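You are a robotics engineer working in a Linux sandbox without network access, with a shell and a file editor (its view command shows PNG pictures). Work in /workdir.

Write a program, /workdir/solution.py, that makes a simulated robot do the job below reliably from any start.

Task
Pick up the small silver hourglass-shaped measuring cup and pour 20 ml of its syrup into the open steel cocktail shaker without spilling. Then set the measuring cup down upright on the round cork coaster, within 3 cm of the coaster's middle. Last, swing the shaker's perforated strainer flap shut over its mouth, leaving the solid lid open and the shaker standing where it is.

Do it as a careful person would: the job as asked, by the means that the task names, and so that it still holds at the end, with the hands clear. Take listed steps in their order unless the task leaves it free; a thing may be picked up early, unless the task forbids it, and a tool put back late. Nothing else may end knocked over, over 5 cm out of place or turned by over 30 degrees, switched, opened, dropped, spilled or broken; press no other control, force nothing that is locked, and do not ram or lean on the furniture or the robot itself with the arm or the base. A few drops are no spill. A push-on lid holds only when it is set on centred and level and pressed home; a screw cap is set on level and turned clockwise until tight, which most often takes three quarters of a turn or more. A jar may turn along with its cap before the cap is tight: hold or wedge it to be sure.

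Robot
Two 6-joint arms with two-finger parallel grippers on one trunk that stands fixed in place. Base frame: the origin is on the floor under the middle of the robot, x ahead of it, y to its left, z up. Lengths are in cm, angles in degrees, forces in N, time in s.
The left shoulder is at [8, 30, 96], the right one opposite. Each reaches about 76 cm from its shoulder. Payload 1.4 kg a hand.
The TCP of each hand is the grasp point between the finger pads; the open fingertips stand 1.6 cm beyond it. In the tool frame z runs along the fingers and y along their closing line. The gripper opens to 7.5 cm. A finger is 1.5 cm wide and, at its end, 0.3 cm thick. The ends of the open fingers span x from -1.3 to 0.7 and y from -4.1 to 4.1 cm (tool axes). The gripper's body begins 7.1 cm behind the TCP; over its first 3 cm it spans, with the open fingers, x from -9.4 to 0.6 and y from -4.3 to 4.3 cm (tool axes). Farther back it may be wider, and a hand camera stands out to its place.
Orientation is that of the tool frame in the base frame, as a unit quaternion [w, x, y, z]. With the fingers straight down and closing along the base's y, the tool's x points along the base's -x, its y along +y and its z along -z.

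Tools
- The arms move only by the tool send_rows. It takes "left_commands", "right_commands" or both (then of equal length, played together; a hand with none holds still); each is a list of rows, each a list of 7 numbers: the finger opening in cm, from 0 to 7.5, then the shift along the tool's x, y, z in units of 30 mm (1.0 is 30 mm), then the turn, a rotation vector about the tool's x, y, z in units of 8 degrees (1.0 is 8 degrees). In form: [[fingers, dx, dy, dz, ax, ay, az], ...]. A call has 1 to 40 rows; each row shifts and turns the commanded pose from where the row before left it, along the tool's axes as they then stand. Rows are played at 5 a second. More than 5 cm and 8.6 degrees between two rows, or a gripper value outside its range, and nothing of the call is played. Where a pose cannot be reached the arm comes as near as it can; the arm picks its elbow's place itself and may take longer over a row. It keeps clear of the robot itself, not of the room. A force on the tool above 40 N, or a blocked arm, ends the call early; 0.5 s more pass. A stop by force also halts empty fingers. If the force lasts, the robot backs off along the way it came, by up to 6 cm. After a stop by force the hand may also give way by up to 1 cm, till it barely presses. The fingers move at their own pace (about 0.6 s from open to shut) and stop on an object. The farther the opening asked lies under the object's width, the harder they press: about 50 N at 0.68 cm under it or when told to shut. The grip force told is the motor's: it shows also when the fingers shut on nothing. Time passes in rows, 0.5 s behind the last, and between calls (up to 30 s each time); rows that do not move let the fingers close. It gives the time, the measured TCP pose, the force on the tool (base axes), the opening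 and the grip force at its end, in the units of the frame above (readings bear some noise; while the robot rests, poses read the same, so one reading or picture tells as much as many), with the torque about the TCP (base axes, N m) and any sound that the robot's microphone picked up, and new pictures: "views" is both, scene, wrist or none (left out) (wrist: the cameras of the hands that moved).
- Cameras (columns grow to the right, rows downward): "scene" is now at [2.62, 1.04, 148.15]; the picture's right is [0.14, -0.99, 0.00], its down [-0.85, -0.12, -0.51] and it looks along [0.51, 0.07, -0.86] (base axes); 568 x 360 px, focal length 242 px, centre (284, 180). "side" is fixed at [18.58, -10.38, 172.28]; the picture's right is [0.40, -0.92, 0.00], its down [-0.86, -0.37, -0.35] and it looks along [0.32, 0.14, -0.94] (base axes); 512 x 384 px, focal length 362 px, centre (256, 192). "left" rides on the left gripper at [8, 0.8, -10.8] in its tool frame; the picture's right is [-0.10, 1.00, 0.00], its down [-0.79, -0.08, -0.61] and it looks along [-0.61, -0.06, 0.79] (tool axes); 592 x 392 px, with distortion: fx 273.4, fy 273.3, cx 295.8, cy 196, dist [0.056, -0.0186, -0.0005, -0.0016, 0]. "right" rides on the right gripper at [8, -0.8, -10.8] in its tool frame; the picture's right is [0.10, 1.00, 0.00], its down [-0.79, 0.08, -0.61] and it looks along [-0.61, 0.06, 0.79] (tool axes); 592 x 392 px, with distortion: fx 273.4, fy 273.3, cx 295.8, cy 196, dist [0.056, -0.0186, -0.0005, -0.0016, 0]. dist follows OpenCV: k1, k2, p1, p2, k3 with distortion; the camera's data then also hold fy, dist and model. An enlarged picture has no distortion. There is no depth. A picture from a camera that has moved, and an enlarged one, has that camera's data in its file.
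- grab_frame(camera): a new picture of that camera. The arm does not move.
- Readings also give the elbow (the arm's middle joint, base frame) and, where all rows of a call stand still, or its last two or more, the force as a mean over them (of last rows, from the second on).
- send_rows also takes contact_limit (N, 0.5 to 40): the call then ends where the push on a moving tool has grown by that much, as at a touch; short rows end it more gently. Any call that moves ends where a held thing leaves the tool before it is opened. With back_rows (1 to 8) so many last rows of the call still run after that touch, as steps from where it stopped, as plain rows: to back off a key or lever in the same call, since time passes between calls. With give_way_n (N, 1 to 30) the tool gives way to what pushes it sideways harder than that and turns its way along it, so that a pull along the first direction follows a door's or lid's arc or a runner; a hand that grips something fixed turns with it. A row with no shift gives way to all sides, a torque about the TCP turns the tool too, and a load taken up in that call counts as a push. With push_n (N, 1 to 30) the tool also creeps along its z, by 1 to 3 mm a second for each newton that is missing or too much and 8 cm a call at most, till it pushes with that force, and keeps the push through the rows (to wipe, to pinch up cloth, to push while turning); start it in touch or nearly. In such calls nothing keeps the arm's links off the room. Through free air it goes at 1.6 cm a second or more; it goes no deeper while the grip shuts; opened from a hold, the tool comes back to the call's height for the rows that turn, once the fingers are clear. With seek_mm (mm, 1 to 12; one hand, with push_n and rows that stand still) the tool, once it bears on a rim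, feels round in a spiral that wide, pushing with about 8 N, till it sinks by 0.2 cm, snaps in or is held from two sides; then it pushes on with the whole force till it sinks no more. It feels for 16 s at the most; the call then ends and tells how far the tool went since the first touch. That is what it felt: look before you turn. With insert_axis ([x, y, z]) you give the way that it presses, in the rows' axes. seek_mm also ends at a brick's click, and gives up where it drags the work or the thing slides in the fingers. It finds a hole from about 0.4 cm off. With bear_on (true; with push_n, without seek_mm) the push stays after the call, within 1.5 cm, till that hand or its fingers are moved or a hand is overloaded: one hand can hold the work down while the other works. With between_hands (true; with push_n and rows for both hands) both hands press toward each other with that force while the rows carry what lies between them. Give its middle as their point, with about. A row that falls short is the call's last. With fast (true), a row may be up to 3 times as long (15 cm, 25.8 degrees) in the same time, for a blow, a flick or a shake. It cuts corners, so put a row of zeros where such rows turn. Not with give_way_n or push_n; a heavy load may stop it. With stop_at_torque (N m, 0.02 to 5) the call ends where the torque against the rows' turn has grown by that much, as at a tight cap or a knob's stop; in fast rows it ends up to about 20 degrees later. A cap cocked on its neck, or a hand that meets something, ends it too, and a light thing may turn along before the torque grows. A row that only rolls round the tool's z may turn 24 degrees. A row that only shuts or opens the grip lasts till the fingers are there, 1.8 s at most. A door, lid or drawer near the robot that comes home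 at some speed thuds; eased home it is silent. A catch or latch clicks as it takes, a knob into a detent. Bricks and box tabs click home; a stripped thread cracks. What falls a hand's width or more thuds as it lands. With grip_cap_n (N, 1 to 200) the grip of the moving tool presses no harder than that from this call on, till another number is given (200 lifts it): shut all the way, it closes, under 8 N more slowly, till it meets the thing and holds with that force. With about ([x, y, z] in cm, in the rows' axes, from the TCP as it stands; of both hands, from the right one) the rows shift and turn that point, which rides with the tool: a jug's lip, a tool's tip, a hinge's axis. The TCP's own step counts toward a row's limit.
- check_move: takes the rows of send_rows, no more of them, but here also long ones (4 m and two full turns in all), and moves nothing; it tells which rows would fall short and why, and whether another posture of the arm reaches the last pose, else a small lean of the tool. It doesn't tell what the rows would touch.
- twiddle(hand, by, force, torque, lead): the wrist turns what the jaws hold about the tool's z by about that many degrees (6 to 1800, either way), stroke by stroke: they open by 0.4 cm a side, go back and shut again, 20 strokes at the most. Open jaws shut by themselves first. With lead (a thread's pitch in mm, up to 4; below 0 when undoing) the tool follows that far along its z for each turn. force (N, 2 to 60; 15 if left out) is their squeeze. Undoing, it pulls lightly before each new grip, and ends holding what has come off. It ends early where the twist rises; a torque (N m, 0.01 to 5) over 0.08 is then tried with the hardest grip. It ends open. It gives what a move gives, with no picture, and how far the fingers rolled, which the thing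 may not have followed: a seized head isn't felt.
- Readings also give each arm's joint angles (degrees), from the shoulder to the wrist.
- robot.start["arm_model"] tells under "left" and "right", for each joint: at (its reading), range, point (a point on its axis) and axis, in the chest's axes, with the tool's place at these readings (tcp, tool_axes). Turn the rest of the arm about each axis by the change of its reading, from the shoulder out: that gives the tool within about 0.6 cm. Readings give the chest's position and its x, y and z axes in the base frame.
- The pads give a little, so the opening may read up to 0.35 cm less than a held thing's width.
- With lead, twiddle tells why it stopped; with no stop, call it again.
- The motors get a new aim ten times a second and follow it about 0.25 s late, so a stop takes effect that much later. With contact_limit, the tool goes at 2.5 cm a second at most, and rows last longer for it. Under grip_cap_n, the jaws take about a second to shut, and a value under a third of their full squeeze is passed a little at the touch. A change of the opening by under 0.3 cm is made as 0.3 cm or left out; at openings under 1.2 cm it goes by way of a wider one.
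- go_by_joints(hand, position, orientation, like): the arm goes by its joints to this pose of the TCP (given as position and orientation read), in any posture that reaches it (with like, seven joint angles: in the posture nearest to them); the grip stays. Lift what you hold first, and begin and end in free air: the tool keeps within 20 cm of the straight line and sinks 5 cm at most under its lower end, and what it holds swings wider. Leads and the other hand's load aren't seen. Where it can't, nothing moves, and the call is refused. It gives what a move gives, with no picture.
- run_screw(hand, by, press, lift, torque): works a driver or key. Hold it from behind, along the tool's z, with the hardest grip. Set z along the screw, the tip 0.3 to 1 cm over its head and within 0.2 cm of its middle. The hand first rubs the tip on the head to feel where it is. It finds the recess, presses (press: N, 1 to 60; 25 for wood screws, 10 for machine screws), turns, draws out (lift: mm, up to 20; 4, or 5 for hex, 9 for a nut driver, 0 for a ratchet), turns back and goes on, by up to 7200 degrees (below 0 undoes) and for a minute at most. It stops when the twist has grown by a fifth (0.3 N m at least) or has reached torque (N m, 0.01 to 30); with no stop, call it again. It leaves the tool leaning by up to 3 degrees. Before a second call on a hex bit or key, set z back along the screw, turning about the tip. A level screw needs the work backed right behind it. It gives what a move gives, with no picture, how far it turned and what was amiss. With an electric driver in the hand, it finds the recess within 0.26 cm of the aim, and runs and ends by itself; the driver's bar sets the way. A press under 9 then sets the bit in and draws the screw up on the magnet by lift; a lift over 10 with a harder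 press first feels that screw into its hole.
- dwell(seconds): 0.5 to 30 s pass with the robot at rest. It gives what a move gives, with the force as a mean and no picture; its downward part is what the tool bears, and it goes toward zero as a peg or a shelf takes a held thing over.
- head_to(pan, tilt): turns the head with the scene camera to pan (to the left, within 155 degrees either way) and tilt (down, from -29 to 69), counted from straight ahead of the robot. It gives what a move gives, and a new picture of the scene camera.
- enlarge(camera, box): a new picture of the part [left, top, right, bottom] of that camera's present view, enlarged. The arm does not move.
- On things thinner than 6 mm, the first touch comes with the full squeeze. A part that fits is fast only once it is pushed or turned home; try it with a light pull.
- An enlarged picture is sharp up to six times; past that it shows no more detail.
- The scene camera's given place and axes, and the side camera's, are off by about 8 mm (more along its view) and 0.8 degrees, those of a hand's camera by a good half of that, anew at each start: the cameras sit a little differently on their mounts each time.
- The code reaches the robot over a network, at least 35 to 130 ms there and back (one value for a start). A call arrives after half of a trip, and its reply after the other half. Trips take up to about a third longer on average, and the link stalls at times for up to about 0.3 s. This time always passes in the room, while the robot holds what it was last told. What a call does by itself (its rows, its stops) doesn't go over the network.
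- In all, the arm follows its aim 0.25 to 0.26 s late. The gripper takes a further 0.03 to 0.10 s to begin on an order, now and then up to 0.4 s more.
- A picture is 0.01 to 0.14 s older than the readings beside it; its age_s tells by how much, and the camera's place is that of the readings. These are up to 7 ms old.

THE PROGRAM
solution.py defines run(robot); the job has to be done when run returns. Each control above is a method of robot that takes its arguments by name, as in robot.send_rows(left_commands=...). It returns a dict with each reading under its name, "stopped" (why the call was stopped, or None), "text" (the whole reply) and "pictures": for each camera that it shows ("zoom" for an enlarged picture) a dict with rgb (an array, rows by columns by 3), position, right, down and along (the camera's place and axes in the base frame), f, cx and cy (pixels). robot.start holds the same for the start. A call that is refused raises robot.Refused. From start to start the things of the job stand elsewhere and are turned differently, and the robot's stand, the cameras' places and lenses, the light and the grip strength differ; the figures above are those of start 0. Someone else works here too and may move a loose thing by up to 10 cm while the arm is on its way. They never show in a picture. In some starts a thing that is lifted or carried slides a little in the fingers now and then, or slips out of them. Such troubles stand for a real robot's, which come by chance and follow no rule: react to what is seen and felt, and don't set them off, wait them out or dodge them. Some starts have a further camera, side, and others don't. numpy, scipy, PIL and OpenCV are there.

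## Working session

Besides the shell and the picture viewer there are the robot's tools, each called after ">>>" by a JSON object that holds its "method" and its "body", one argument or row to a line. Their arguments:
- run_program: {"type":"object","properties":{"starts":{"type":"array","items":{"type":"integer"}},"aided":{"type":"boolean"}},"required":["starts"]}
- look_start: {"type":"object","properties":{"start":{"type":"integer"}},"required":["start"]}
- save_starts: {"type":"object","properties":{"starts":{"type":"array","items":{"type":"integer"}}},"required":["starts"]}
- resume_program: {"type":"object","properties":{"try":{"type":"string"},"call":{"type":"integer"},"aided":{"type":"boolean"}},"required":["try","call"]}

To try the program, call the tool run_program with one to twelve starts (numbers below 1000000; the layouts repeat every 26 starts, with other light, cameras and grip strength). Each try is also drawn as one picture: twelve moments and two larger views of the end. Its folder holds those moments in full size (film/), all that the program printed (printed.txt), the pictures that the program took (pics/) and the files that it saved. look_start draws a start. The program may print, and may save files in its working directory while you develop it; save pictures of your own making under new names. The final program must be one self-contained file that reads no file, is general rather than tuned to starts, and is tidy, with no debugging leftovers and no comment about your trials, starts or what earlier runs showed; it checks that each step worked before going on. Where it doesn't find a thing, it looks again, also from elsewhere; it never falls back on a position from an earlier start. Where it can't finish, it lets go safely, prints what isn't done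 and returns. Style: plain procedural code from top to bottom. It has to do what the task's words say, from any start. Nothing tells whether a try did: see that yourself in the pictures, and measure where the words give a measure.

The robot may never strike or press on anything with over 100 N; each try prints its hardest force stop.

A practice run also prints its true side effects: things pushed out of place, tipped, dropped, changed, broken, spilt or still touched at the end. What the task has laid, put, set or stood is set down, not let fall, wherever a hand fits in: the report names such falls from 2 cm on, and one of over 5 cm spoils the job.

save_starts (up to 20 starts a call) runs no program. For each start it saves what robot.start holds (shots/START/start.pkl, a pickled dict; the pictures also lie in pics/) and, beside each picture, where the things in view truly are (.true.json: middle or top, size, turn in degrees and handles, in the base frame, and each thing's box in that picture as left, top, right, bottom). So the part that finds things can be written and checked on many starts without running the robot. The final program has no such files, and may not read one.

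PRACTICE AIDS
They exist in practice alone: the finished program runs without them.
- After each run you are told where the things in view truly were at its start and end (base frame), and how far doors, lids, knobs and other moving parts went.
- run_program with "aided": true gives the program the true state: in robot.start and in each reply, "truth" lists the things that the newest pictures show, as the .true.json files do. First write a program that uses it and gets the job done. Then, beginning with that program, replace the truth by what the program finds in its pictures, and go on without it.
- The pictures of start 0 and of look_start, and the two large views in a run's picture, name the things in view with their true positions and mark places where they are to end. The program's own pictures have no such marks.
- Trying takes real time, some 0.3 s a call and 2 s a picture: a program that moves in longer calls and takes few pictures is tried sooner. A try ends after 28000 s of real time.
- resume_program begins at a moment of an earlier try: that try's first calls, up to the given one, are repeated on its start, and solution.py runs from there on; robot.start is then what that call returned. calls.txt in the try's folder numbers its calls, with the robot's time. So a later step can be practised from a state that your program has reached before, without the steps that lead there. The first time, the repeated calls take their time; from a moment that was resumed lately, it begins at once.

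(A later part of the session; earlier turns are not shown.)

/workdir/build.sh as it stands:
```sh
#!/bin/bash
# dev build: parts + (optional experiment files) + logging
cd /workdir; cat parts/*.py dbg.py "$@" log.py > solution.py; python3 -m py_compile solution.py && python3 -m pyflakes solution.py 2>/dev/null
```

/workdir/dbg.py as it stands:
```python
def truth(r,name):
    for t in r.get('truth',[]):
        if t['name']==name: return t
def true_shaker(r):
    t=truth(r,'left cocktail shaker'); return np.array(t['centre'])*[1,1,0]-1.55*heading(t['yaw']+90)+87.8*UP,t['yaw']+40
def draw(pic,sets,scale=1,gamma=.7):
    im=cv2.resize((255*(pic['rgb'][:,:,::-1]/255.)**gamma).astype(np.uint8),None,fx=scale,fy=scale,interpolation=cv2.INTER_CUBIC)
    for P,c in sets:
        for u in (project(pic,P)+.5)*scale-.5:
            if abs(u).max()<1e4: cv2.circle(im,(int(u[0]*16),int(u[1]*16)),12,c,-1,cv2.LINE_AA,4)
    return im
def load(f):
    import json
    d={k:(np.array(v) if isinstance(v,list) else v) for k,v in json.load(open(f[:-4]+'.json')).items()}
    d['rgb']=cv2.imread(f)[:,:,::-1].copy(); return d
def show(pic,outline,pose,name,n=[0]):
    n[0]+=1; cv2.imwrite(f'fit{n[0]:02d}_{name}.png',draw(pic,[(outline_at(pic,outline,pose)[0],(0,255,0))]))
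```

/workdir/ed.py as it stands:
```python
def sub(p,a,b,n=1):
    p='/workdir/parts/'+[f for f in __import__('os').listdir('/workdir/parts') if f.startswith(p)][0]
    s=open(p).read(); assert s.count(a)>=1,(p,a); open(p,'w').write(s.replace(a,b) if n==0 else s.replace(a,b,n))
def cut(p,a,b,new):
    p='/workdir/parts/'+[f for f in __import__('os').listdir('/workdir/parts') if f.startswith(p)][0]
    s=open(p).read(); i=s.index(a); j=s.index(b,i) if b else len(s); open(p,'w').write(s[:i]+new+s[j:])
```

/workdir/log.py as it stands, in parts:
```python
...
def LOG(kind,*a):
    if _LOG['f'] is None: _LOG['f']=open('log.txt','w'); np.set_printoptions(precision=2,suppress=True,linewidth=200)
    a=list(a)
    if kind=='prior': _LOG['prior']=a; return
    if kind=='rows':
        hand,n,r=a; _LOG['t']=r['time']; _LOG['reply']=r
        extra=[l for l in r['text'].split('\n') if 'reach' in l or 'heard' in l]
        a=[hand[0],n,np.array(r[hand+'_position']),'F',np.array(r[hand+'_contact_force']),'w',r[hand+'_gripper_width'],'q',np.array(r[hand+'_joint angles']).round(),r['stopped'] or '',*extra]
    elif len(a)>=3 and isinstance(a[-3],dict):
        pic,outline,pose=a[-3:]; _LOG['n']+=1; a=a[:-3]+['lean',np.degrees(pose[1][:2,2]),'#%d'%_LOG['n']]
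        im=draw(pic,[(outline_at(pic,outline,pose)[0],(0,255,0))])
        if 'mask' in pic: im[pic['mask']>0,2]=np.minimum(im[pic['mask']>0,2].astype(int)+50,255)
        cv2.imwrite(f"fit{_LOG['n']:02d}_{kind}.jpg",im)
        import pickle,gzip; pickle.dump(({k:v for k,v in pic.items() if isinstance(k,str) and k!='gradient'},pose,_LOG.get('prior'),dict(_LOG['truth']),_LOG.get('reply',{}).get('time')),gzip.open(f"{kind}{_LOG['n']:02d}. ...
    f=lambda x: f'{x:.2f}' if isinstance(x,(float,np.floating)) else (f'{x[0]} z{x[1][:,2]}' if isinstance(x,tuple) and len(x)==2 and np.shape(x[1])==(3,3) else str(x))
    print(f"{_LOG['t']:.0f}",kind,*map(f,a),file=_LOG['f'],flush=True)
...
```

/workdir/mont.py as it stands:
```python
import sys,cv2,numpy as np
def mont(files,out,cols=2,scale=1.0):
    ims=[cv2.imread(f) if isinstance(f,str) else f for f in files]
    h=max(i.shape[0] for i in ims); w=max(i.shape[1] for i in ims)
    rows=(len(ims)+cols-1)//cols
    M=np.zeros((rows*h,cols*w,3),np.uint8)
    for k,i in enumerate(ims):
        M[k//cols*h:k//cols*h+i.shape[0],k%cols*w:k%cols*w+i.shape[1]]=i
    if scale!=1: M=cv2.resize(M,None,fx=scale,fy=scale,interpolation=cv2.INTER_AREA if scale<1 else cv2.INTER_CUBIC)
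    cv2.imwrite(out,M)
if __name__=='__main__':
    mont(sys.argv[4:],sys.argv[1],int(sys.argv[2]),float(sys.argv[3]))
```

>>> {"method": "run_program", "body": {
  "starts": [1,13,3,9],
  "aided": true
}}

```text
start 1: the program crashed; ended at 11 s after 13 calls; force stops 0; side effects: none; picture: runs/022_start1/film.png
truly, at the start (base frame, cm): jigger middle [35.4, 13.3, 76.4], turned 33.0 degrees; left cocktail shaker middle [73.3, 1.4, 79.9], turned -121.0 degrees; coaster middle [51.7, -6.6, 72.3], turned 110.0 degrees; left cocktail shaker strainer middle [72.7, -2.6, 92.5], turned to 102.0 degrees (shut 0.0, open 104.0); shot glass middle [55.9, 22.3, 75.0], turned 45.0 degrees; glasswasher start button middle [47.4, -26.2, 64.1], slid to -0.0 (shut 0.0, open 0.2); glasswasher program dial middle [28.3, -8.4, 64.7], turned to 0.0 degrees (shut 0.0, open 240.0)
truly, at the end (base frame, cm): jigger middle [35.4, 13.3, 76.4], turned 33.0 degrees; left cocktail shaker middle [73.3, 1.4, 79.9], turned -121.0 degrees; coaster middle [51.7, -6.6, 72.3], turned 110.0 degrees; left cocktail shaker strainer middle [72.7, -2.6, 92.5], turned to 102.0 degrees (shut 0.0, open 104.0); shot glass middle [55.9, 22.3, 75.0], turned 45.0 degrees; glasswasher start button middle [47.4, -26.2, 64.1], slid to -0.0 (shut 0.0, open 0.2); glasswasher program dial middle [28.3, -8.4, 64.7], turned to 0.0 degrees (shut 0.0, open 240.0)
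truly, parts that move: left cocktail shaker strainer turns from 0 (shut) to 104 (open) degrees: 102 at the start, 102 to 102 on the way, 102 at the end; glasswasher start button slides from 0 (shut) to 2 (open) mm: -0 at the start, -0 to -0 on the way, -0 at the end; glasswasher program dial turns from 0 (shut) to 240 (open) degrees: 0 at the start, 0 to 0 on the way, 0 at the end
Traceback (most recent call last):
  File "solution.py", line 1465, in run
    t=_time.time(); _run(robot); print('real',round(_time.time()-t),'s')
                    ~~~~^^^^^^^
  File "solution.py", line 1411, in run
    steps[0][0](robot, arms, scene, job)
    ~~~~~~~~~~~^^^^^^^^^^^^^^^^^^^^^^^^^
  File "solution.py", line 1354, in pour_dose
    pour_once(robot, arms, scene, tilt_leaving(aim))
    ~~~~~~~~~^^^^^^^^^^^^^^^^^^^^^^^^^^^^^^^^^^^^^^^
  File "solution.py", line 1334, in pour_once
    LOG("waist", hand, reach, rating, yaw)
    ~~~^^^^^^^^^^^^^^^^^^^^^^^^^^^^^^^^^^^
  File "solution.py", line 1447, in LOG
    pic,outline,pose=a[-3:]; _LOG['n']+=1; a=a[:-3]+['lean',np.degrees(pose[1][:2,2]),'#%d'%_LOG['n']]
                                                                       ~~~~^^^
IndexError: invalid index to scalar variable.

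start 13: the program crashed; ended at 81 s after 58 calls; force stops 0; side effects: none; picture: runs/022_start13/film.png
truly, at the start (base frame, cm): jigger middle [41.2, 11.0, 76.4], turned -128.0 degrees; left cocktail shaker middle [69.0, 3.0, 79.9], turned 19.0 degrees; coaster middle [42.1, -2.1, 72.3], turned 147.0 degrees; left cocktail shaker strainer middle [72.0, 5.7, 92.5], turned to 102.0 degrees (shut 0.0, open 104.0); shot glass middle [53.7, 25.4, 75.0], turned 45.0 degrees; glasswasher start button middle [50.9, -22.6, 64.1], slid to -0.0 (shut 0.0, open 0.2); glasswasher program dial middle [31.9, -4.9, 64.7], turned to 0.0 degrees (shut 0.0, open 240.0); left cocktail shaker lid middle [64.1, 3.5, 91.9], turned to 102.1 degrees (shut 0.0, open 104.0)
truly, at the end (base frame, cm): jigger middle [41.2, 16.7, 76.4], turned -129.0 degrees; left cocktail shaker middle [69.0, 3.0, 79.9], turned 19.0 degrees; coaster middle [42.1, -2.1, 72.3], turned 147.0 degrees; left cocktail shaker strainer middle [72.0, 5.7, 92.5], turned to 102.0 degrees (shut 0.0, open 104.0); shot glass middle [53.7, 25.4, 75.0], turned 45.0 degrees; glasswasher start button middle [50.9, -22.6, 64.1], slid to -0.0 (shut 0.0, open 0.2); glasswasher program dial middle [31.9, -4.9, 64.7], turned to 0.0 degrees (shut 0.0, open 240.0); glasswasher power button middle [25.4, 2.8, 64.1], slid to -0.0 (shut 0.0, open 0.2)
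truly, parts that move: left cocktail shaker strainer turns from 0 (shut) to 104 (open) degrees: 102 at the start, 102 to 102 on the way, 102 at the end; glasswasher start button slides from 0 (shut) to 2 (open) mm: -0 at the start, -0 to -0 on the way, -0 at the end; glasswasher program dial turns from 0 (shut) to 240 (open) degrees: 0 at the start, 0 to 0 on the way, 0 at the end; left cocktail shaker lid turns from 0 (shut) to 104 (open) degrees: 102.1 at the start, 102.1 to 102.1 on the way, 102.1 at the end; glasswasher power button slides from 0 (shut) to 2 (open) mm: -0 at the start, -0 to -0 on the way, -0 at the end; glasswasher door turns from 0 (shut) to 88 (open) degrees: -0 at the start, -0 to -0 on the way, -0 at the end
Traceback (most recent call last):
  File "solution.py", line 1465, in run
    t=_time.time(); _run(robot); print('real',round(_time.time()-t),'s')
                    ~~~~^^^^^^^
  File "solution.py", line 1411, in run
    steps[0][0](robot, arms, scene, job)
    ~~~~~~~~~~~^^^^^^^^^^^^^^^^^^^^^^^^^
  File "solution.py", line 1354, in pour_dose
    pour_once(robot, arms, scene, tilt_leaving(aim))
    ~~~~~~~~~^^^^^^^^^^^^^^^^^^^^^^^^^^^^^^^^^^^^^^^
  File "solution.py", line 1334, in pour_once
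    LOG("waist", hand, reach, rating, yaw)
    ~~~^^^^^^^^^^^^^^^^^^^^^^^^^^^^^^^^^^^
  File "solution.py", line 1447, in LOG
    pic,outline,pose=a[-3:]; _LOG['n']+=1; a=a[:-3]+['lean',np.degrees(pose[1][:2,2]),'#%d'%_LOG['n']]
                                                                       ~~~~^^^
IndexError: invalid index to scalar variable.

start 3: the program crashed; ended at 91 s after 62 calls; force stops 0; side effects: none; picture: runs/022_start3/film.png
truly, at the start (base frame, cm): jigger middle [36.1, -0.4, 76.4], turned -168.0 degrees; left cocktail shaker middle [58.5, 4.3, 79.9], turned -135.0 degrees; coaster middle [59.1, -15.3, 72.3], turned 88.0 degrees; left cocktail shaker strainer middle [56.9, 0.6, 92.5], turned to 102.0 degrees (shut 0.0, open 104.0); shot glass middle [51.9, 23.6, 75.0], turned 45.0 degrees; glasswasher start button middle [50.9, -22.6, 64.1], slid to -0.0 (shut 0.0, open 0.2); left cocktail shaker lid middle [63.1, 6.0, 91.9], turned to 102.1 degrees (shut 0.0, open 104.0); glasswasher program dial middle [31.9, -4.9, 64.7], turned to 0.0 degrees (shut 0.0, open 240.0)
truly, at the end (base frame, cm): jigger middle [41.2, 16.7, 76.4], turned -167.0 degrees; left cocktail shaker middle [58.5, 4.3, 79.9], turned -135.0 degrees; coaster middle [59.1, -15.3, 72.3], turned 88.0 degrees; left cocktail shaker strainer middle [56.9, 0.6, 92.5], turned to 102.0 degrees (shut 0.0, open 104.0); shot glass middle [51.9, 23.6, 75.0], turned 45.0 degrees; glasswasher start button middle [50.9, -22.6, 64.1], slid to -0.0 (shut 0.0, open 0.2); glasswasher program dial middle [31.9, -4.9, 64.7], turned to 0.0 degrees (shut 0.0, open 240.0); glasswasher power button middle [25.4, 2.8, 64.1], slid to -0.0 (shut 0.0, open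 0.2)
truly, parts that move: left cocktail shaker strainer turns from 0 (shut) to 104 (open) degrees: 102 at the start, 102 to 102 on the way, 102 at the end; glasswasher start button slides from 0 (shut) to 2 (open) mm: -0 at the start, -0 to -0 on the way, -0 at the end; left cocktail shaker lid turns from 0 (shut) to 104 (open) degrees: 102.1 at the start, 102.1 to 102.1 on the way, 102.1 at the end; glasswasher program dial turns from 0 (shut) to 240 (open) degrees: 0 at the start, 0 to 0 on the way, 0 at the end; glasswasher door turns from 0 (shut) to 88 (open) degrees: -0 at the start, -0 to -0 on the way, -0 at the end; glasswasher power button slides from 0 (shut) to 2 (open) mm: -0 at the start, -0 to -0 on the way, -0 at the end
Traceback (most recent call last):
  File "solution.py", line 1465, in run
    t=_time.time(); _run(robot); print('real',round(_time.time()-t),'s')
                    ~~~~^^^^^^^
  File "solution.py", line 1411, in run
    steps[0][0](robot, arms, scene, job)
    ~~~~~~~~~~~^^^^^^^^^^^^^^^^^^^^^^^^^
  File "solution.py", line 1354, in pour_dose
    pour_once(robot, arms, scene, tilt_leaving(aim))
    ~~~~~~~~~^^^^^^^^^^^^^^^^^^^^^^^^^^^^^^^^^^^^^^^
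  File "solution.py", line 1334, in pour_once
    LOG("waist", hand, reach, rating, yaw)
    ~~~^^^^^^^^^^^^^^^^^^^^^^^^^^^^^^^^^^^
  File "solution.py", line 1447, in LOG
    pic,outline,pose=a[-3:]; _LOG['n']+=1; a=a[:-3]+['lean',np.degrees(pose[1][:2,2]),'#%d'%_LOG['n']]
                                                                       ~~~~^^^
IndexError: invalid index to scalar variable.

start 9: the program crashed; ended at 85 s after 66 calls; force stops 0; side effects: none; picture: runs/022_start9/film.png
truly, at the start (base frame, cm): jigger middle [42.1, -4.7, 76.4], turned -66.0 degrees; left cocktail shaker middle [62.6, 8.1, 79.9], turned 163.0 degrees; coaster middle [62.7, -11.0, 72.3], turned -109.0 degrees; left cocktail shaker strainer middle [58.6, 7.7, 92.5], turned to 102.0 degrees (shut 0.0, open 104.0); shot glass middle [57.0, 21.2, 75.0], turned 45.0 degrees; glasswasher start button middle [47.4, -26.2, 64.1], slid to -0.0 (shut 0.0, open 0.2); glasswasher program dial middle [28.3, -8.4, 64.7], turned to 0.0 degrees (shut 0.0, open 240.0); left cocktail shaker lid middle [66.2, 4.8, 91.9], turned to 102.1 degrees (shut 0.0, open 104.0)
truly, at the end (base frame, cm): jigger middle [43.0, 17.9, 76.4], turned -67.0 degrees; left cocktail shaker middle [62.6, 8.1, 79.9], turned 163.0 degrees; coaster middle [62.7, -11.0, 72.3], turned -109.0 degrees; left cocktail shaker strainer middle [58.6, 7.7, 92.5], turned to 102.0 degrees (shut 0.0, open 104.0); glasswasher start button middle [47.4, -26.2, 64.1], slid to -0.0 (shut 0.0, open 0.2); shot glass middle [57.0, 21.2, 75.0], turned 45.0 degrees; glasswasher program dial middle [28.3, -8.4, 64.7], turned to 0.0 degrees (shut 0.0, open 240.0)
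truly, parts that move: left cocktail shaker strainer turns from 0 (shut) to 104 (open) degrees: 102 at the start, 102 to 102 on the way, 102 at the end; glasswasher start button slides from 0 (shut) to 2 (open) mm: -0 at the start, -0 to -0 on the way, -0 at the end; glasswasher program dial turns from 0 (shut) to 240 (open) degrees: 0 at the start, 0 to 0 on the way, 0 at the end; left cocktail shaker lid turns from 0 (shut) to 104 (open) degrees: 102.1 at the start, 102.1 to 102.1 on the way, 102.1 at the end; glasswasher door turns from 0 (shut) to 88 (open) degrees: -0 at the start, -0 to -0 on the way, -0 at the end
Traceback (most recent call last):
  File "solution.py", line 1465, in run
    t=_time.time(); _run(robot); print('real',round(_time.time()-t),'s')
                    ~~~~^^^^^^^
  File "solution.py", line 1411, in run
    steps[0][0](robot, arms, scene, job)
    ~~~~~~~~~~~^^^^^^^^^^^^^^^^^^^^^^^^^
  File "solution.py", line 1354, in pour_dose
    pour_once(robot, arms, scene, tilt_leaving(aim))
    ~~~~~~~~~^^^^^^^^^^^^^^^^^^^^^^^^^^^^^^^^^^^^^^^
  File "solution.py", line 1334, in pour_once
    LOG("waist", hand, reach, rating, yaw)
    ~~~^^^^^^^^^^^^^^^^^^^^^^^^^^^^^^^^^^^
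  File "solution.py", line 1447, in LOG
    pic,outline,pose=a[-3:]; _LOG['n']+=1; a=a[:-3]+['lean',np.degrees(pose[1][:2,2]),'#%d'%_LOG['n']]
                                                                       ~~~~^^^
IndexError: invalid index to scalar variable.
```

```bash
cd /workdir && sed -i "s/elif len(a)>=3 and isinstance(a\[-3\],dict):/elif len(a)>=3 and isinstance(a[-3],dict) and 'rgb' in a[-3]:/" log.py && ./build.sh; grep -v " rows \|true cup" runs/022_start9/log.txt | cut -c1-150
```

```text
5 survey shaker [63.84  9.2  87.8 ] 0.59
5 survey coaster [ 63.81 -11.75  72.6 ] 0.83
5 survey cup [42.87 -5.38 72.  ] 0.64
5 survey glass [57.5  20.54 72.  ] 0.75
5 level 7.87 0.59 0.76 lean [0.03 0.65] #1
5 level 7.85 0.61 0.77 lean [0.02 0.97] #2
5 level 7.86 0.62 0.77 lean [-0.04  1.12] #3
5 content 25.10 {}
5 edge 1.27 [ 0.  17.5  0. ]
5 carry right 1.07 6 2.20 80 80
5 route 0.89 1 [ 41.37 -13.85  82.9 ] z[ 0.15  0.85 -0.5 ]
21 survey shaker [63.84  9.19 87.8 ] 0.59
21 survey cup [42.87 -5.38 72.  ] 0.64
21 survey coaster [ 63.81 -11.75  72.6 ] 0.81
21 survey glass [57.49 20.55 72.  ] 0.76
21 sight cup [-0.85  0.61 -0.28] 0.68 lean [ 0.53 -0.21] #4
31 sight cup [-0.06  0.06  0.08] 0.63 lean [1.01 2.16] #5
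33 sight cup [-0.07  0.26  0.13] 0.71 lean [0.8  1.43] #6
44 grip [ 5.38 -0.11  2.46] z[-0.86  0.01 -0.51] 0.63 lean [0.44 1.29] #7
48 grip [ 5.49 -0.06  2.32] z[-0.88  0.01 -0.47] 0.66 lean [0.95 3.52] #8
55 grip [ 5.4  -0.09  2.46] z[-0.87  0.01 -0.5 ] 0.62 lean [ 0.94 -0.07] #9
57 grip [ 5.4  -0.1   2.44] z[-0.87  0.01 -0.5 ] 0.61 lean [-0.01  0.92] #10
57 survey shaker [62.86 10.12 87.74] 0.59
57 survey coaster [63.    2.56 72.54] 0.31
57 survey coaster [ 62.92 -10.84  72.54] 0.41
57 survey glass [56.51 21.48 71.94] 0.76
61 grip [ 5.4  -0.08  2.44] z[-0.86  0.01 -0.5 ] 0.69 lean [0.16 1.12] #11
63 grip [ 5.43 -0.15  2.43] z[-0.87  0.01 -0.5 ] 0.66 lean [0.22 1.58] #12
73 pressed [1.66 1.42 1.13 0.8  0.52 0.44 0.45 0.44]
79 route 0.77 1 [ 28. -34.  95.] z[ 0.17  0.   -0.98]
84 survey shaker [62.86 10.13 87.74] 0.59
84 survey coaster [ 62.83 -10.83  72.54] 0.81
84 survey cup [42.33 18.   71.94] 0.72
84 survey glass [56.52 21.48 71.94] 0.74
```

>>> {"method": "run_program", "body": {
  "starts": [1,13,3,9],
  "aided": true
}}

```text
start 1: the program ran to its end; ended at 368 s after 254 calls; force stops 0; side effects: none; picture: runs/023_start1/film.png
truly, at the start (base frame, cm): jigger middle [35.4, 13.3, 76.4], turned 33.0 degrees; left cocktail shaker middle [73.3, 1.4, 79.9], turned -121.0 degrees; coaster middle [51.7, -6.6, 72.3], turned 110.0 degrees; left cocktail shaker strainer middle [72.7, -2.6, 92.5], turned to 102.0 degrees (shut 0.0, open 104.0); shot glass middle [55.9, 22.3, 75.0], turned 45.0 degrees; glasswasher start button middle [47.4, -26.2, 64.1], slid to -0.0 (shut 0.0, open 0.2); glasswasher program dial middle [28.3, -8.4, 64.7], turned to 0.0 degrees (shut 0.0, open 240.0)
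truly, at the end (base frame, cm): jigger middle [51.9, -6.0, 77.0], turned 23.0 degrees; left cocktail shaker middle [73.2, 1.4, 79.9], turned -120.0 degrees; coaster middle [51.7, -6.6, 72.3], turned 110.0 degrees; left cocktail shaker strainer middle [71.7, 2.7, 87.5], turned to -0.0 degrees (shut 0.0, open 104.0); glasswasher start button middle [47.4, -26.2, 64.1], slid to -0.0 (shut 0.0, open 0.2); shot glass middle [55.9, 22.3, 75.0], turned 45.0 degrees; glasswasher program dial middle [28.3, -8.4, 64.7], turned to 0.0 degrees (shut 0.0, open 240.0)
truly, parts that move: left cocktail shaker strainer turns from 0 (shut) to 104 (open) degrees: 102 at the start, -0 to 102.3 on the way, -0 at the end; glasswasher start button slides from 0 (shut) to 2 (open) mm: -0 at the start, -0 to -0 on the way, -0 at the end; glasswasher program dial turns from 0 (shut) to 240 (open) degrees: 0 at the start, 0 to 0 on the way, 0 at the end; glasswasher door turns from 0 (shut) to 88 (open) degrees: -0 at the start, -0 to -0 on the way, -0 at the end; left cocktail shaker lid turns from 0 (shut) to 104 (open) degrees: 102.1 at the start, 102.1 to 104 on the way, 104 at the end; machine isolator switch turns from 0 (shut) to 90 (open) degrees: 90 at the start, 90 to 90 on the way, 90 at the end
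Trouble: the cup slides in the fingers
Done.
real 1200 s

start 13: the program ran to its end; ended at 399 s after 269 calls; force stops 0; side effects: none; picture: runs/023_start13/film.png
truly, at the start (base frame, cm): jigger middle [41.2, 11.0, 76.4], turned -128.0 degrees; left cocktail shaker middle [69.0, 3.0, 79.9], turned 19.0 degrees; coaster middle [42.1, -2.1, 72.3], turned 147.0 degrees; left cocktail shaker strainer middle [72.0, 5.7, 92.5], turned to 102.0 degrees (shut 0.0, open 104.0); shot glass middle [53.7, 25.4, 75.0], turned 45.0 degrees; glasswasher start button middle [50.9, -22.6, 64.1], slid to -0.0 (shut 0.0, open 0.2); glasswasher program dial middle [31.9, -4.9, 64.7], turned to 0.0 degrees (shut 0.0, open 240.0); left cocktail shaker lid middle [64.1, 3.5, 91.9], turned to 102.1 degrees (shut 0.0, open 104.0)
truly, at the end (base frame, cm): jigger middle [42.2, -2.0, 77.0], turned -135.0 degrees; left cocktail shaker middle [69.0, 3.0, 79.9], turned 19.0 degrees; coaster middle [42.2, -2.1, 72.3], turned 147.0 degrees; left cocktail shaker strainer middle [69.3, 1.0, 87.5], turned to -0.0 degrees (shut 0.0, open 104.0); shot glass middle [53.7, 25.4, 75.0], turned 45.0 degrees; glasswasher start button middle [50.9, -22.6, 64.1], slid to -0.0 (shut 0.0, open 0.2); glasswasher program dial middle [31.9, -4.9, 64.7], turned to 0.0 degrees (shut 0.0, open 240.0); glasswasher power button middle [25.4, 2.8, 64.1], slid to -0.0 (shut 0.0, open 0.2)
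truly, parts that move: left cocktail shaker strainer turns from 0 (shut) to 104 (open) degrees: 102 at the start, 0 to 102 on the way, -0 at the end; glasswasher start button slides from 0 (shut) to 2 (open) mm: -0 at the start, -0 to -0 on the way, -0 at the end; glasswasher program dial turns from 0 (shut) to 240 (open) degrees: 0 at the start, 0 to 0 on the way, 0 at the end; left cocktail shaker lid turns from 0 (shut) to 104 (open) degrees: 102.1 at the start, 102.1 to 102.7 on the way, 102.7 at the end; glasswasher power button slides from 0 (shut) to 2 (open) mm: -0 at the start, -0 to -0 on the way, -0 at the end; glasswasher door turns from 0 (shut) to 88 (open) degrees: -0 at the start, -0 to -0 on the way, -0 at the end; machine isolator switch turns from 0 (shut) to 90 (open) degrees: 90 at the start, 90 to 90 on the way, 90 at the end
Done.
real 1221 s

start 3: the program ran to its end; ended at 373 s after 234 calls; force stops 0; side effects: spilled 13 ml or g; something was spilt; picture: runs/023_start3/film.png
truly, at the start (base frame, cm): jigger middle [36.1, -0.4, 76.4], turned -168.0 degrees; left cocktail shaker middle [58.5, 4.3, 79.9], turned -135.0 degrees; coaster middle [59.1, -15.3, 72.3], turned 88.0 degrees; left cocktail shaker strainer middle [56.9, 0.6, 92.5], turned to 102.0 degrees (shut 0.0, open 104.0); shot glass middle [51.9, 23.6, 75.0], turned 45.0 degrees; glasswasher start button middle [50.9, -22.6, 64.1], slid to -0.0 (shut 0.0, open 0.2); left cocktail shaker lid middle [63.1, 6.0, 91.9], turned to 102.1 degrees (shut 0.0, open 104.0); glasswasher program dial middle [31.9, -4.9, 64.7], turned to 0.0 degrees (shut 0.0, open 240.0)
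truly, at the end (base frame, cm): jigger middle [59.6, -15.4, 77.0], turned -92.0 degrees; left cocktail shaker middle [58.5, 4.3, 79.9], turned -135.0 degrees; coaster middle [59.1, -15.3, 72.3], turned 88.0 degrees; left cocktail shaker strainer middle [57.4, 6.0, 87.5], turned to -0.0 degrees (shut 0.0, open 104.0); shot glass middle [51.9, 23.6, 75.0], turned 45.0 degrees; glasswasher start button middle [50.9, -22.6, 64.1], slid to -0.0 (shut 0.0, open 0.2); glasswasher program dial middle [31.9, -4.9, 64.7], turned to 0.0 degrees (shut 0.0, open 240.0); left cocktail shaker lid middle [63.2, 6.0, 91.8], turned to 103.0 degrees (shut 0.0, open 104.0)
truly, parts that move: left cocktail shaker strainer turns from 0 (shut) to 104 (open) degrees: 102 at the start, -0 to 102.1 on the way, -0 at the end; glasswasher start button slides from 0 (shut) to 2 (open) mm: -0 at the start, -0 to -0 on the way, -0 at the end; left cocktail shaker lid turns from 0 (shut) to 104 (open) degrees: 102.1 at the start, 102.1 to 103 on the way, 103 at the end; glasswasher program dial turns from 0 (shut) to 240 (open) degrees: 0 at the start, 0 to 0 on the way, 0 at the end; glasswasher door turns from 0 (shut) to 88 (open) degrees: -0 at the start, -0 to -0 on the way, -0 at the end; machine isolator switch turns from 0 (shut) to 90 (open) degrees: 90 at the start, 90 to 90 on the way, 90 at the end
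Done.
real 1129 s

start 9: the program ran to its end; ended at 388 s after 271 calls; force stops 0; side effects: none; picture: runs/023_start9/film.png
truly, at the start (base frame, cm): jigger middle [42.1, -4.7, 76.4], turned -66.0 degrees; left cocktail shaker middle [62.6, 8.1, 79.9], turned 163.0 degrees; coaster middle [62.7, -11.0, 72.3], turned -109.0 degrees; left cocktail shaker strainer middle [58.6, 7.7, 92.5], turned to 102.0 degrees (shut 0.0, open 104.0); shot glass middle [57.0, 21.2, 75.0], turned 45.0 degrees; glasswasher start button middle [47.4, -26.2, 64.1], slid to -0.0 (shut 0.0, open 0.2); glasswasher program dial middle [28.3, -8.4, 64.7], turned to 0.0 degrees (shut 0.0, open 240.0); left cocktail shaker lid middle [66.2, 4.8, 91.9], turned to 102.1 degrees (shut 0.0, open 104.0)
truly, at the end (base frame, cm): jigger middle [64.0, -10.4, 77.0], turned -69.0 degrees; left cocktail shaker middle [62.6, 8.1, 79.9], turned 163.0 degrees; coaster middle [62.7, -11.0, 72.3], turned -109.0 degrees; left cocktail shaker strainer middle [63.6, 9.8, 87.5], turned to -0.0 degrees (shut 0.0, open 104.0); glasswasher start button middle [47.4, -26.2, 64.1], slid to -0.0 (shut 0.0, open 0.2); shot glass middle [57.0, 21.2, 75.0], turned 45.0 degrees; glasswasher program dial middle [28.3, -8.4, 64.7], turned to 0.0 degrees (shut 0.0, open 240.0)
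truly, parts that move: left cocktail shaker strainer turns from 0 (shut) to 104 (open) degrees: 102 at the start, -0 to 102.1 on the way, -0 at the end; glasswasher start button slides from 0 (shut) to 2 (open) mm: -0 at the start, -0 to -0 on the way, -0 at the end; glasswasher program dial turns from 0 (shut) to 240 (open) degrees: 0 at the start, 0 to 0 on the way, 0 at the end; left cocktail shaker lid turns from 0 (shut) to 104 (open) degrees: 102.1 at the start, 102.1 to 102.9 on the way, 102.9 at the end; glasswasher door turns from 0 (shut) to 88 (open) degrees: -0 at the start, -0 to -0 on the way, -0 at the end; machine isolator switch turns from 0 (shut) to 90 (open) degrees: 90 at the start, 90 to 90 on the way, 90 at the end
Done.
real 1124 s
```

```bash
cd /workdir
grep -v " survey " runs/023_start3/log.txt | sed -n '/waist/,/carry/p' | sed -E 's/ +/ /g; s/ F \[[^]]*\]//' | cut -c1-130
```

```text
90 waist left {'left': np.float64(0.8984245936714479), 'right': np.float64(0.6374081256977293)} 0.73 -60
90 route 0.80 3 [36.87 24.67 79.11] z[ 0.47 -0.81 -0.34]
97 rows l 23 [37.1 24.76 79.2 ] w 7.50 q [-16. 27. 0. 151. -31. 25. -54.] 
97 true cup [41.2, 16.8, 76.4] 0
97 sight cup [-0.24 0.06 1.06] 0.70 lean [-0.35 -2.08] #12
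105 rows l 7 [38.82 20.75 78.47] w 7.50 q [ -6. 32. 0. 152. -51. 32. -39.] 
105 true cup [41.2, 16.8, 76.4] 0
105 sight cup [-0.05 -0.34 -0.08] 0.72 lean [-1.44 0.78] #13
107 rows l 7 [40.8 16.79 77.7 ] w 7.50 q [ 2. 40. 0. 149. -66. 37. -28.] 
107 true cup [41.2, 16.8, 76.4] 0
107 sight cup [-0.06 0.07 -0.11] 0.65 lean [-1.45 0.04] #14
109 rows l 7 [40.88 16.75 75.17] w 7.50 q [ 2. 47. 0. 146. -70. 37. -28.] 
110 rows l 2 [40.96 16.75 75.02] w 7.50 q [ 2. 47. 0. 146. -71. 38. -28.] 
115 rows l 8 [41.09 16.67 75. ] w 2.74 q [ 2. 48. 0. 146. -73. 38. -28.] 
117 rows l 6 [40.67 16.7 76.52] w 2.74 q [ 2. 43. 0. 148. -68. 38. -28.] 
118 rows l 3 [40.86 16.7 77.11] w 2.74 q [ 2. 41. 0. 148. -66. 38. -28.] 
118 true cup [41.2, 16.8, 78.6] 4
118 grip [3.4 0.41 1.71] z[-0.94 -0. -0.34] 0.52 lean [-1.21 -0.3 ] #15
118 route 0.47 4 [63.59 24.24 88.79] z[ 0.66 -0.67 -0.34]
129 rows l 27 [63.57 24.4 89.3 ] w 2.74 q [ -5. 42. 0. 92. -14. 43. -22.] 
129 true cup [63.8, 24.3, 90.7] 4
129 grip [ 1.8 -0.24 2.63] z[-0.93 0. -0.38] 0.54 lean [-1.29 1.99] #16
129 true cup [63.8, 24.3, 90.6] 4
129 sight shaker [-0.73 -0.51 0.49] 0.79 lean [-1.71 0.94] #17
129 pour 0.89 [-36.2 -45. 12. 11. 10. 9. 8. 7. 6. ]
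129 route 0.47 3 [53.28 10.35 94.45] z[ 0.76 -0.55 -0.35]
141 rows l 21 [53.14 10.53 94.52] w 2.74 q [ 18. 17. 0. 120. -25. 73. -7.] 
141 true cup [53.3, 10.6, 95.9] 5
141 grip [ 1.12 -0.17 2.94] z[-0.96 0.01 -0.27] 0.43 lean [ 4.23 -2.99] #18
146 rows l 8 [53.53 11.8 93.65] w 2.74 q [ 19. 17. 0. 117. -17. 80. -20.] 
146 true cup [53.5, 11.5, 95.0] 18
146 grip [ 1.18 -0.14 2.84] z[-0.96 0.01 -0.27] 0.48 lean [ 2.63 -16.88] #19
146 true cup [53.6, 11.4, 95.0] 18
146 sight shaker [0.32 0.23 0.04] 0.67 lean [-1.04 2.02] #20
153 rows l 3 [53.92 11.74 93.81] w 2.74 q [ 19. 18. 0. 116. -17. 78. -19.] 
154 rows l 2 [54.08 11.77 93.77] w 2.74 q [ 19. 18. 0. 116. -17. 79. -19.] 
155 rows l 2 [54.43 11.7 94.22] w 2.74 q [ 18. 18. 0. 115. -17. 78. -19.] 
155 tilt 18.00 17.95
159 rows l 18 [54.36 13.4 95.16] w 2.74 q [ 22. 19. 0. 104. 4. 92. -32.] 
159 true cup [54.3, 12.4, 96.4] 38
159 grip [ 1.2 -0.11 2.82] z[-0.96 -0. -0.27] 0.44 lean [ 4.55 -34.13] #21
159 true cup [54.3, 12.4, 96.4] 38
159 sight shaker [ 0.29 -0.17 -0.11] 0.77 lean [-0.57 2.01] #22
165 rows l 3 [54.66 13.24 95.17] w 2.74 q [ 22. 20. 0. 103. 5. 92. -32.] 
165 tilt 40 39.28
169 rows l 16 [54.74 13.67 96.17] w 2.74 q [ 26. 25. 0. 90. 22. 105. -40.] 
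169 true cup [54.8, 12.2, 97.2] 56
169 grip [ 1.28 -0.06 2.64] z[-0.97 -0. -0.25] 0.44 lean [ 7.41 -46.93] #23
169 true cup [54.8, 12.2, 97.2] 56
169 sight shaker [ 0.01 0.04 -0.15] 0.74 lean [0.57 1.43] #24
173 rows l 3 [55.01 13.58 96.16] w 2.74 q [ 26. 26. 0. 89. 23. 105. -41.] 
174 rows l 2 [54.84 13.55 95.93] w 2.74 q [ 27. 26. 0. 88. 24. 105. -41.] 
174 tilt 58.98 58.59
177 rows l 9 [54.71 13.58 96.01] w 2.74 q [ 28. 29. 0. 84. 29. 110. -43.] 
177 true cup [54.8, 12.0, 96.9] 64
177 grip [1.98 0.08 1.27] z[-0.96 -0.01 -0.28] 0.46 lean [ 7.03 -50.45] #25
177 true cup [54.8, 12.0, 96.9] 64
177 sight shaker [-0.15 0.1 0.28] 0.80 lean [-1.39 3.31] #26
182 rows l 4 [55.24 13.42 94.95] w 2.74 q [ 28. 30. 0. 84. 27. 111. -42.] 
182 tilt 65.48 66.22
183 rows l 3 [55.4 13.32 95.24] w 2.74 q [ 28. 31. 0. 83. 27. 112. -43.] 
188 rows l 20 [55.42 13.29 95.26] w 2.72 q [ 28. 31. 0. 83. 27. 112. -43.] 
188 true cup [55.5, 11.7, 96.1] 64
188 grip [2.19 0.07 0.87] z[-0.96 -0. -0.28] 0.63 lean [ 7.29 -50.36] #27
188 tilt 66.98 66.11
196 rows l 21 [54.99 9.37 93.56] w 2.72 q [ 17. 23. 0. 121. -39. 71. -3.] 
196 edge 1.60 [-21. -7. 0.]
196 route 0.62 4 [ 47.95 -11.58 82.38] z[ 0.9 0.33 -0.28]
203 rows l 24 [ 48.09 -11.69 82.71] w 2.72 q [ 59. 69. 0. 52. 27. 160. 55.] 
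203 true cup [48.1, -11.5, 84.5] 5
203 grip [2.31 0.01 0.6 ] z[-0.95 -0.01 -0.31] 0.64 lean [-0.72 -1.99] #28
210 rows l 8 [ 48.06 -11.27 77.39] w 2.72 q [ 58. 75. 0. 52. 22. 160. 56.] 
211 rows l 2 [ 48.04 -11.23 77.11] w 2.72 q [ 58. 75. 0. 52. 21. 160. 56.] 
212 rows l 2 [ 48.06 -11.22 76.82] w 2.72 q [ 58. 76. 0. 52. 21. 160. 56.] 
213 rows l 2 [ 48.1 -11.34 76.7 ] w 2.72 q [ 58. 76. 0. 52. 20. 160. 56.] 
214 rows l 2 [ 48.11 -11.31 76.26] w 2.72 q [ 58. 76. 0. 52. 20. 160. 56.] 
215 rows l 2 [ 48.08 -11.38 76.17] w 2.72 q [ 58. 77. 0. 52. 20. 160. 56.] 
216 rows l 2 [ 48.04 -11.21 75.59] w 2.72 q [ 58. 77. 0. 52. 20. 160. 56.] 
217 rows l 2 [ 48.05 -11.23 75.44] w 2.72 q [ 58. 77. 0. 52. 19. 160. 56.] 
218 rows l 2 [ 47.99 -11.14 74.9 ] w 2.72 q [ 58. 78. 0. 52. 19. 160. 56.] 
219 rows l 2 [ 47.98 -11.12 74.75] w 2.72 q [ 58. 78. 0. 52. 19. 160. 56.] 
220 rows l 2 [ 48.06 -11.25 74.71] w 2.72 q [ 58. 78. 0. 51. 18. 160. 56.] 
221 rows l 2 [ 48.18 -11.39 74.71] w 2.72 q [ 58. 79. 0. 51. 18. 160. 56.] 
221 pressed [ 1.97 1.69 1.4 1.28 0.84 0.75 0.17 0.02 -0.52 -0.67 -0.71 -0.71]
222 rows l 2 [ 48.19 -11.43 74.76] w 2.72 q [ 58. 79. 0. 51. 18. 160. 56.] 
224 rows l 4 [ 48.2 -11.41 74.7 ] w 7.50 q [ 58. 79. 0. 51. 18. 159. 56.] 
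227 rows l 14 [ 39.85 -14.64 79.73] w 7.50 q [ 68. 80. 0. 32. 62. 162. 83.] 
227 route 0.06 4 [28. 34. 95.] z[ 0.17 0. -0.98]
233 rows l 25 [28.08 33.92 95.1 ] w 7.50 q [ -9. -10. 0. 120. 60. 89. -9.] 
233 level 5.35 0.83 0.62 lean [0.21 0.12] #29
233 level 5.45 0.73 0.64 lean [ 0.57 -0.14] #30
233 level 5.46 0.73 0.64 lean [ 0.78 -0.27] #31
233 content 6.38 {'keep': 5.755340671867572, 'aim': 6.0553406718675715}
233 carry right 0.57 4 2.20 -20 -20
```

View /workdir/runs/023_start3/film.png

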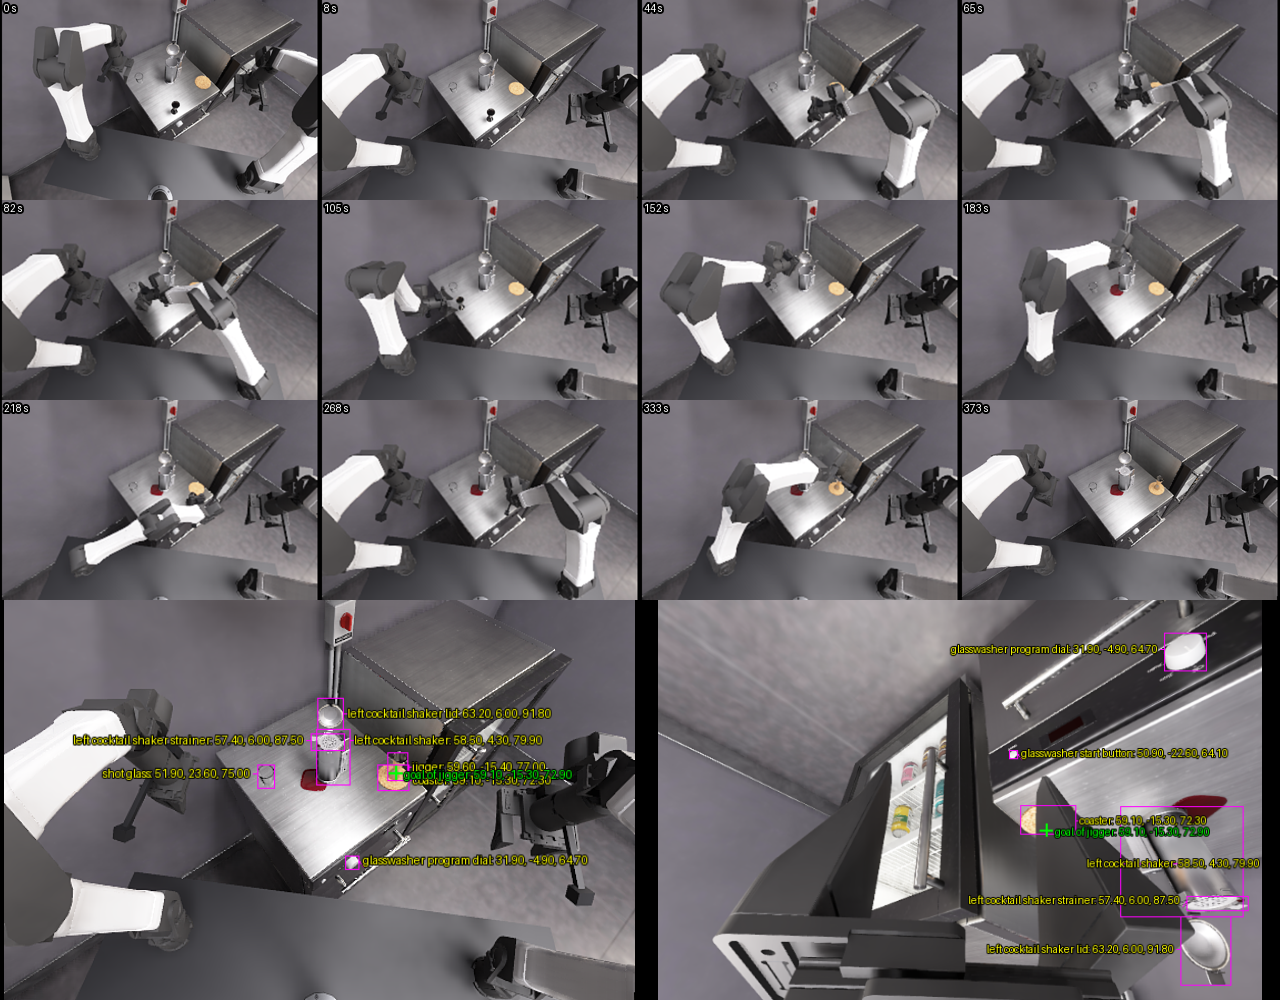

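```bash
cd /workdir && d=runs/023_start3; python3 mont.py v/m.jpg 3 0.75 $d/fit14_sight.jpg $d/fit15_grip.jpg $d/fit16_grip.jpg $d/fit18_grip.jpg $d/fit27_grip.jpg $d/fit28_grip.jpg; for s in 1 13 9; do grep " grip \| pour \|Trouble\|content" runs/023_start$s/log.txt | sed -E 's/ +/ /g' | cut -c1-80 | awk '{printf "%s | ",$0} END {print ""}' | sed -E 's/ lean \[[^]]*\]//g; s/grip //g'; done
```

```text
5 content 24.67 {} | 37 [2.33 0. 0.66] z[-0.93 -0.01 -0.36] 0.64 #7 | 44 [1.84 0.11 2.2 ] z[-0.96 -0.01 -0.26] 0.43 #8 | 44 pour 0.46 [-12.68 -75. 12. 11. 10. 9. 8. 7. 6. ] | 55 [2.69 0.05 0.48] z[-0.97 -0.01 -0.23] 0.62 #10 | 62 [ 2.7 -0.07 0.8 ] z[-0.99 -0.01 -0.13] 0.49 #11 | 74 [2.93 0.06 0.39] z[-0.99 -0.02 -0.15] 0.52 #13 | 85 [3. 0.03 0.32] z[-0.99 -0.01 -0.14] 0.62 #15 | 93 [2.93 0.03 0.33] z[-0.99 -0.01 -0.14] 0.61 #17 | 103 [2.97 0.04 0.36] z[-0.99 -0.01 -0.14] 0.59 #19 | 120 [3.09 0.04 0.05] z[-1. -0.01 -0.09] 0.63 #20 | 145 content 4.96 {'keep': 4.670654516782786, 'aim': 4.970654516782786} | 175 [5.65 0.12 2.4 ] z[-0.85 0. -0.52] 0.72 #27 | 177 [6.94 0.6 4.47] z[-0.85 -0.02 -0.53] 0.60 #28 | 193 [7.41 1.01 3.67] z[-0.94 -0.05 -0.35] 0.65 #29 | 254 [ 5.07 -0.33 2.39] z[-0.86 0.04 -0.5 ] 0.72 #33 | 262 [ 5.08 -0.36 2.4 ] z[-0.86 0.05 -0.52] 0.73 #34 | 266 [ 5.03 -0.39 2.44] z[-0.85 0.05 -0.52] 0.70 #35 | 270 [ 5.07 -0.34 2.4 ] z[-0.86 0.05 -0.51] 0.70 #36 | 272 [ 5.05 -0.35 2.41] z[-0.86 0.05 -0.51] 0.69 #37 | 275 [ 5.05 -0.38 2.43] z[-0.86 0.05 -0.51] 0.67 #38 | 277 [ 5.06 -0.41 2.45] z[-0.85 0.06 -0.52] 0.66 #39 | 
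5 content 25.05 {} | 48 [ 5.21 -0.34 2.49] z[-0.85 0.03 -0.53] 0.78 #7 | 52 [ 5.21 -0.34 2.53] z[-0.85 0.03 -0.53] 0.72 #8 | 102 [ 3.15 -0.13 0.71] z[-0.93 -0. -0.35] 0.62 #12 | 112 [2.99 0.02 0.28] z[-1. -0.01 -0.09] 0.74 #13 | 112 pour 0.10 [ 6.1 75. 16. 15. 14. 13. 12. 12. 12. ] | 127 [2.97 0.03 0.27] z[-1. -0.01 -0.09] 0.72 #15 | 129 [2.92 0.02 0.41] z[-0.99 0. -0.1 ] 0.68 #16 | 141 [ 2.95 -0.01 0.36] z[-1. 0.01 -0.1 ] 0.69 #18 | 147 [ 2.94 -0.04 0.39] z[-0.99 0. -0.1 ] 0.66 #20 | 151 [2.97 0.03 0.4 ] z[-0.99 0. -0.1 ] 0.66 #22 | 160 [2.95 0.02 0.36] z[-0.99 0. -0.1 ] 0.66 #24 | 175 [2.98 0.02 0.39] z[-1. -0.01 -0.1 ] 0.66 #25 | 200 content 4.67 {'keep': 5.049085840343132, 'aim': 5.349085840343132} | 232 [ 5.36 -0.11 2.48] z[-0.87 0. -0.49] 0.69 #32 | 235 [ 5.42 -0.16 2.43] z[-0.87 0. -0.49] 0.66 #33 | 237 [ 5.42 -0.18 2.44] z[-0.87 0. -0.49] 0.67 #34 | 242 [ 5.39 -0.2 2.46] z[-0.87 0. -0.5 ] 0.70 #35 | 245 [ 5.34 -0.68 2.31] z[-0.86 0.06 -0.5 ] 0.64 #36 | 
5 content 25.12 {} | 46 [5.38 0.13 2.39] z[-0.87 -0.02 -0.5 ] 0.65 #7 | 53 [5.39 0.14 2.4 ] z[-0.87 -0.02 -0.5 ] 0.66 #8 | 55 [5.38 0.15 2.42] z[-0.86 -0.02 -0.51] 0.61 #9 | 57 [5.39 0.14 2.41] z[-0.86 -0.01 -0.51] 0.65 #10 | 61 [5.4 0.12 2.39] z[-0.86 -0.01 -0.51] 0.65 #11 | 63 [5.37 0.1 2.39] z[-0.86 -0.01 -0.5 ] 0.69 #12 | 112 [ 2.28 -0.04 0.84] z[-0.92 0. -0.39] 0.64 #16 | 120 [ 2.24 -0.08 0.89] z[-0.92 0. -0.4 ] 0.58 #17 | 120 pour 0.59 [-60.21 -45. 12. 11. 10. 9. 8. 9. 10. ] | 134 [ 2.27 -0.02 0.83] z[-0.92 0. -0.39] 0.53 #19 | 140 [ 2.27 -0.06 0.83] z[-0.93 0.01 -0.38] 0.64 #20 | 152 [ 2.29 -0.06 0.82] z[-0.92 0. -0.38] 0.60 #22 | 162 [ 2.28 -0.08 0.85] z[-0.93 0.01 -0.37] 0.62 #24 | 169 [ 2.31 -0.12 0.86] z[-0.93 0.01 -0.37] 0.60 #26 | 183 [ 2.33 -0.09 0.78] z[-0.93 0.02 -0.37] 0.60 #28 | 196 [ 2.28 -0.09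 0.89] z[-0.93 0.02 -0.36] 0.61 #29 | 224 content 6.46 {'keep': 5.1200980406092995, 'aim': 5.420098040609299} | 258 [5.45 0.03 2.49] z[-0.86 -0.01 -0.5 ] 0.68 #36 | 260 [5.49 0.06 2.52] z[-0.86 -0.01 -0.5 ] 0.64 #37 | 262 [5.46 0.01 2.5 ] z[-0.86 -0. -0.51] 0.62 #38 | 265 [5.43 0.04 2.54] z[-0.86 -0.01 -0.51] 0.60 #39 | 267 [5.45 0.04 2.5 ] z[-0.86 -0.01 -0.52] 0.66 #40 | 269 [5.42 0.04 2.55] z[-0.86 -0.01 -0.51] 0.65 #41 | 279 [5.45 0.01 2.49] z[-0.86 0. -0.51] 0.65 #42 | 285 [5.45 0.06 2.48] z[-0.86 -0.01 -0.51] 0.60 #43 | 287 [5.47 0.07 2.46] z[-0.87 -0.01 -0.5 ] 0.67 #44 | 290 [ 5.5 -0.03 2.53] z[-0.86 -0. -0.51] 0.64 #45 | 292 [ 5.43 -0.02 2.51] z[-0.85 0.01 -0.52] 0.71 #46 | 
```

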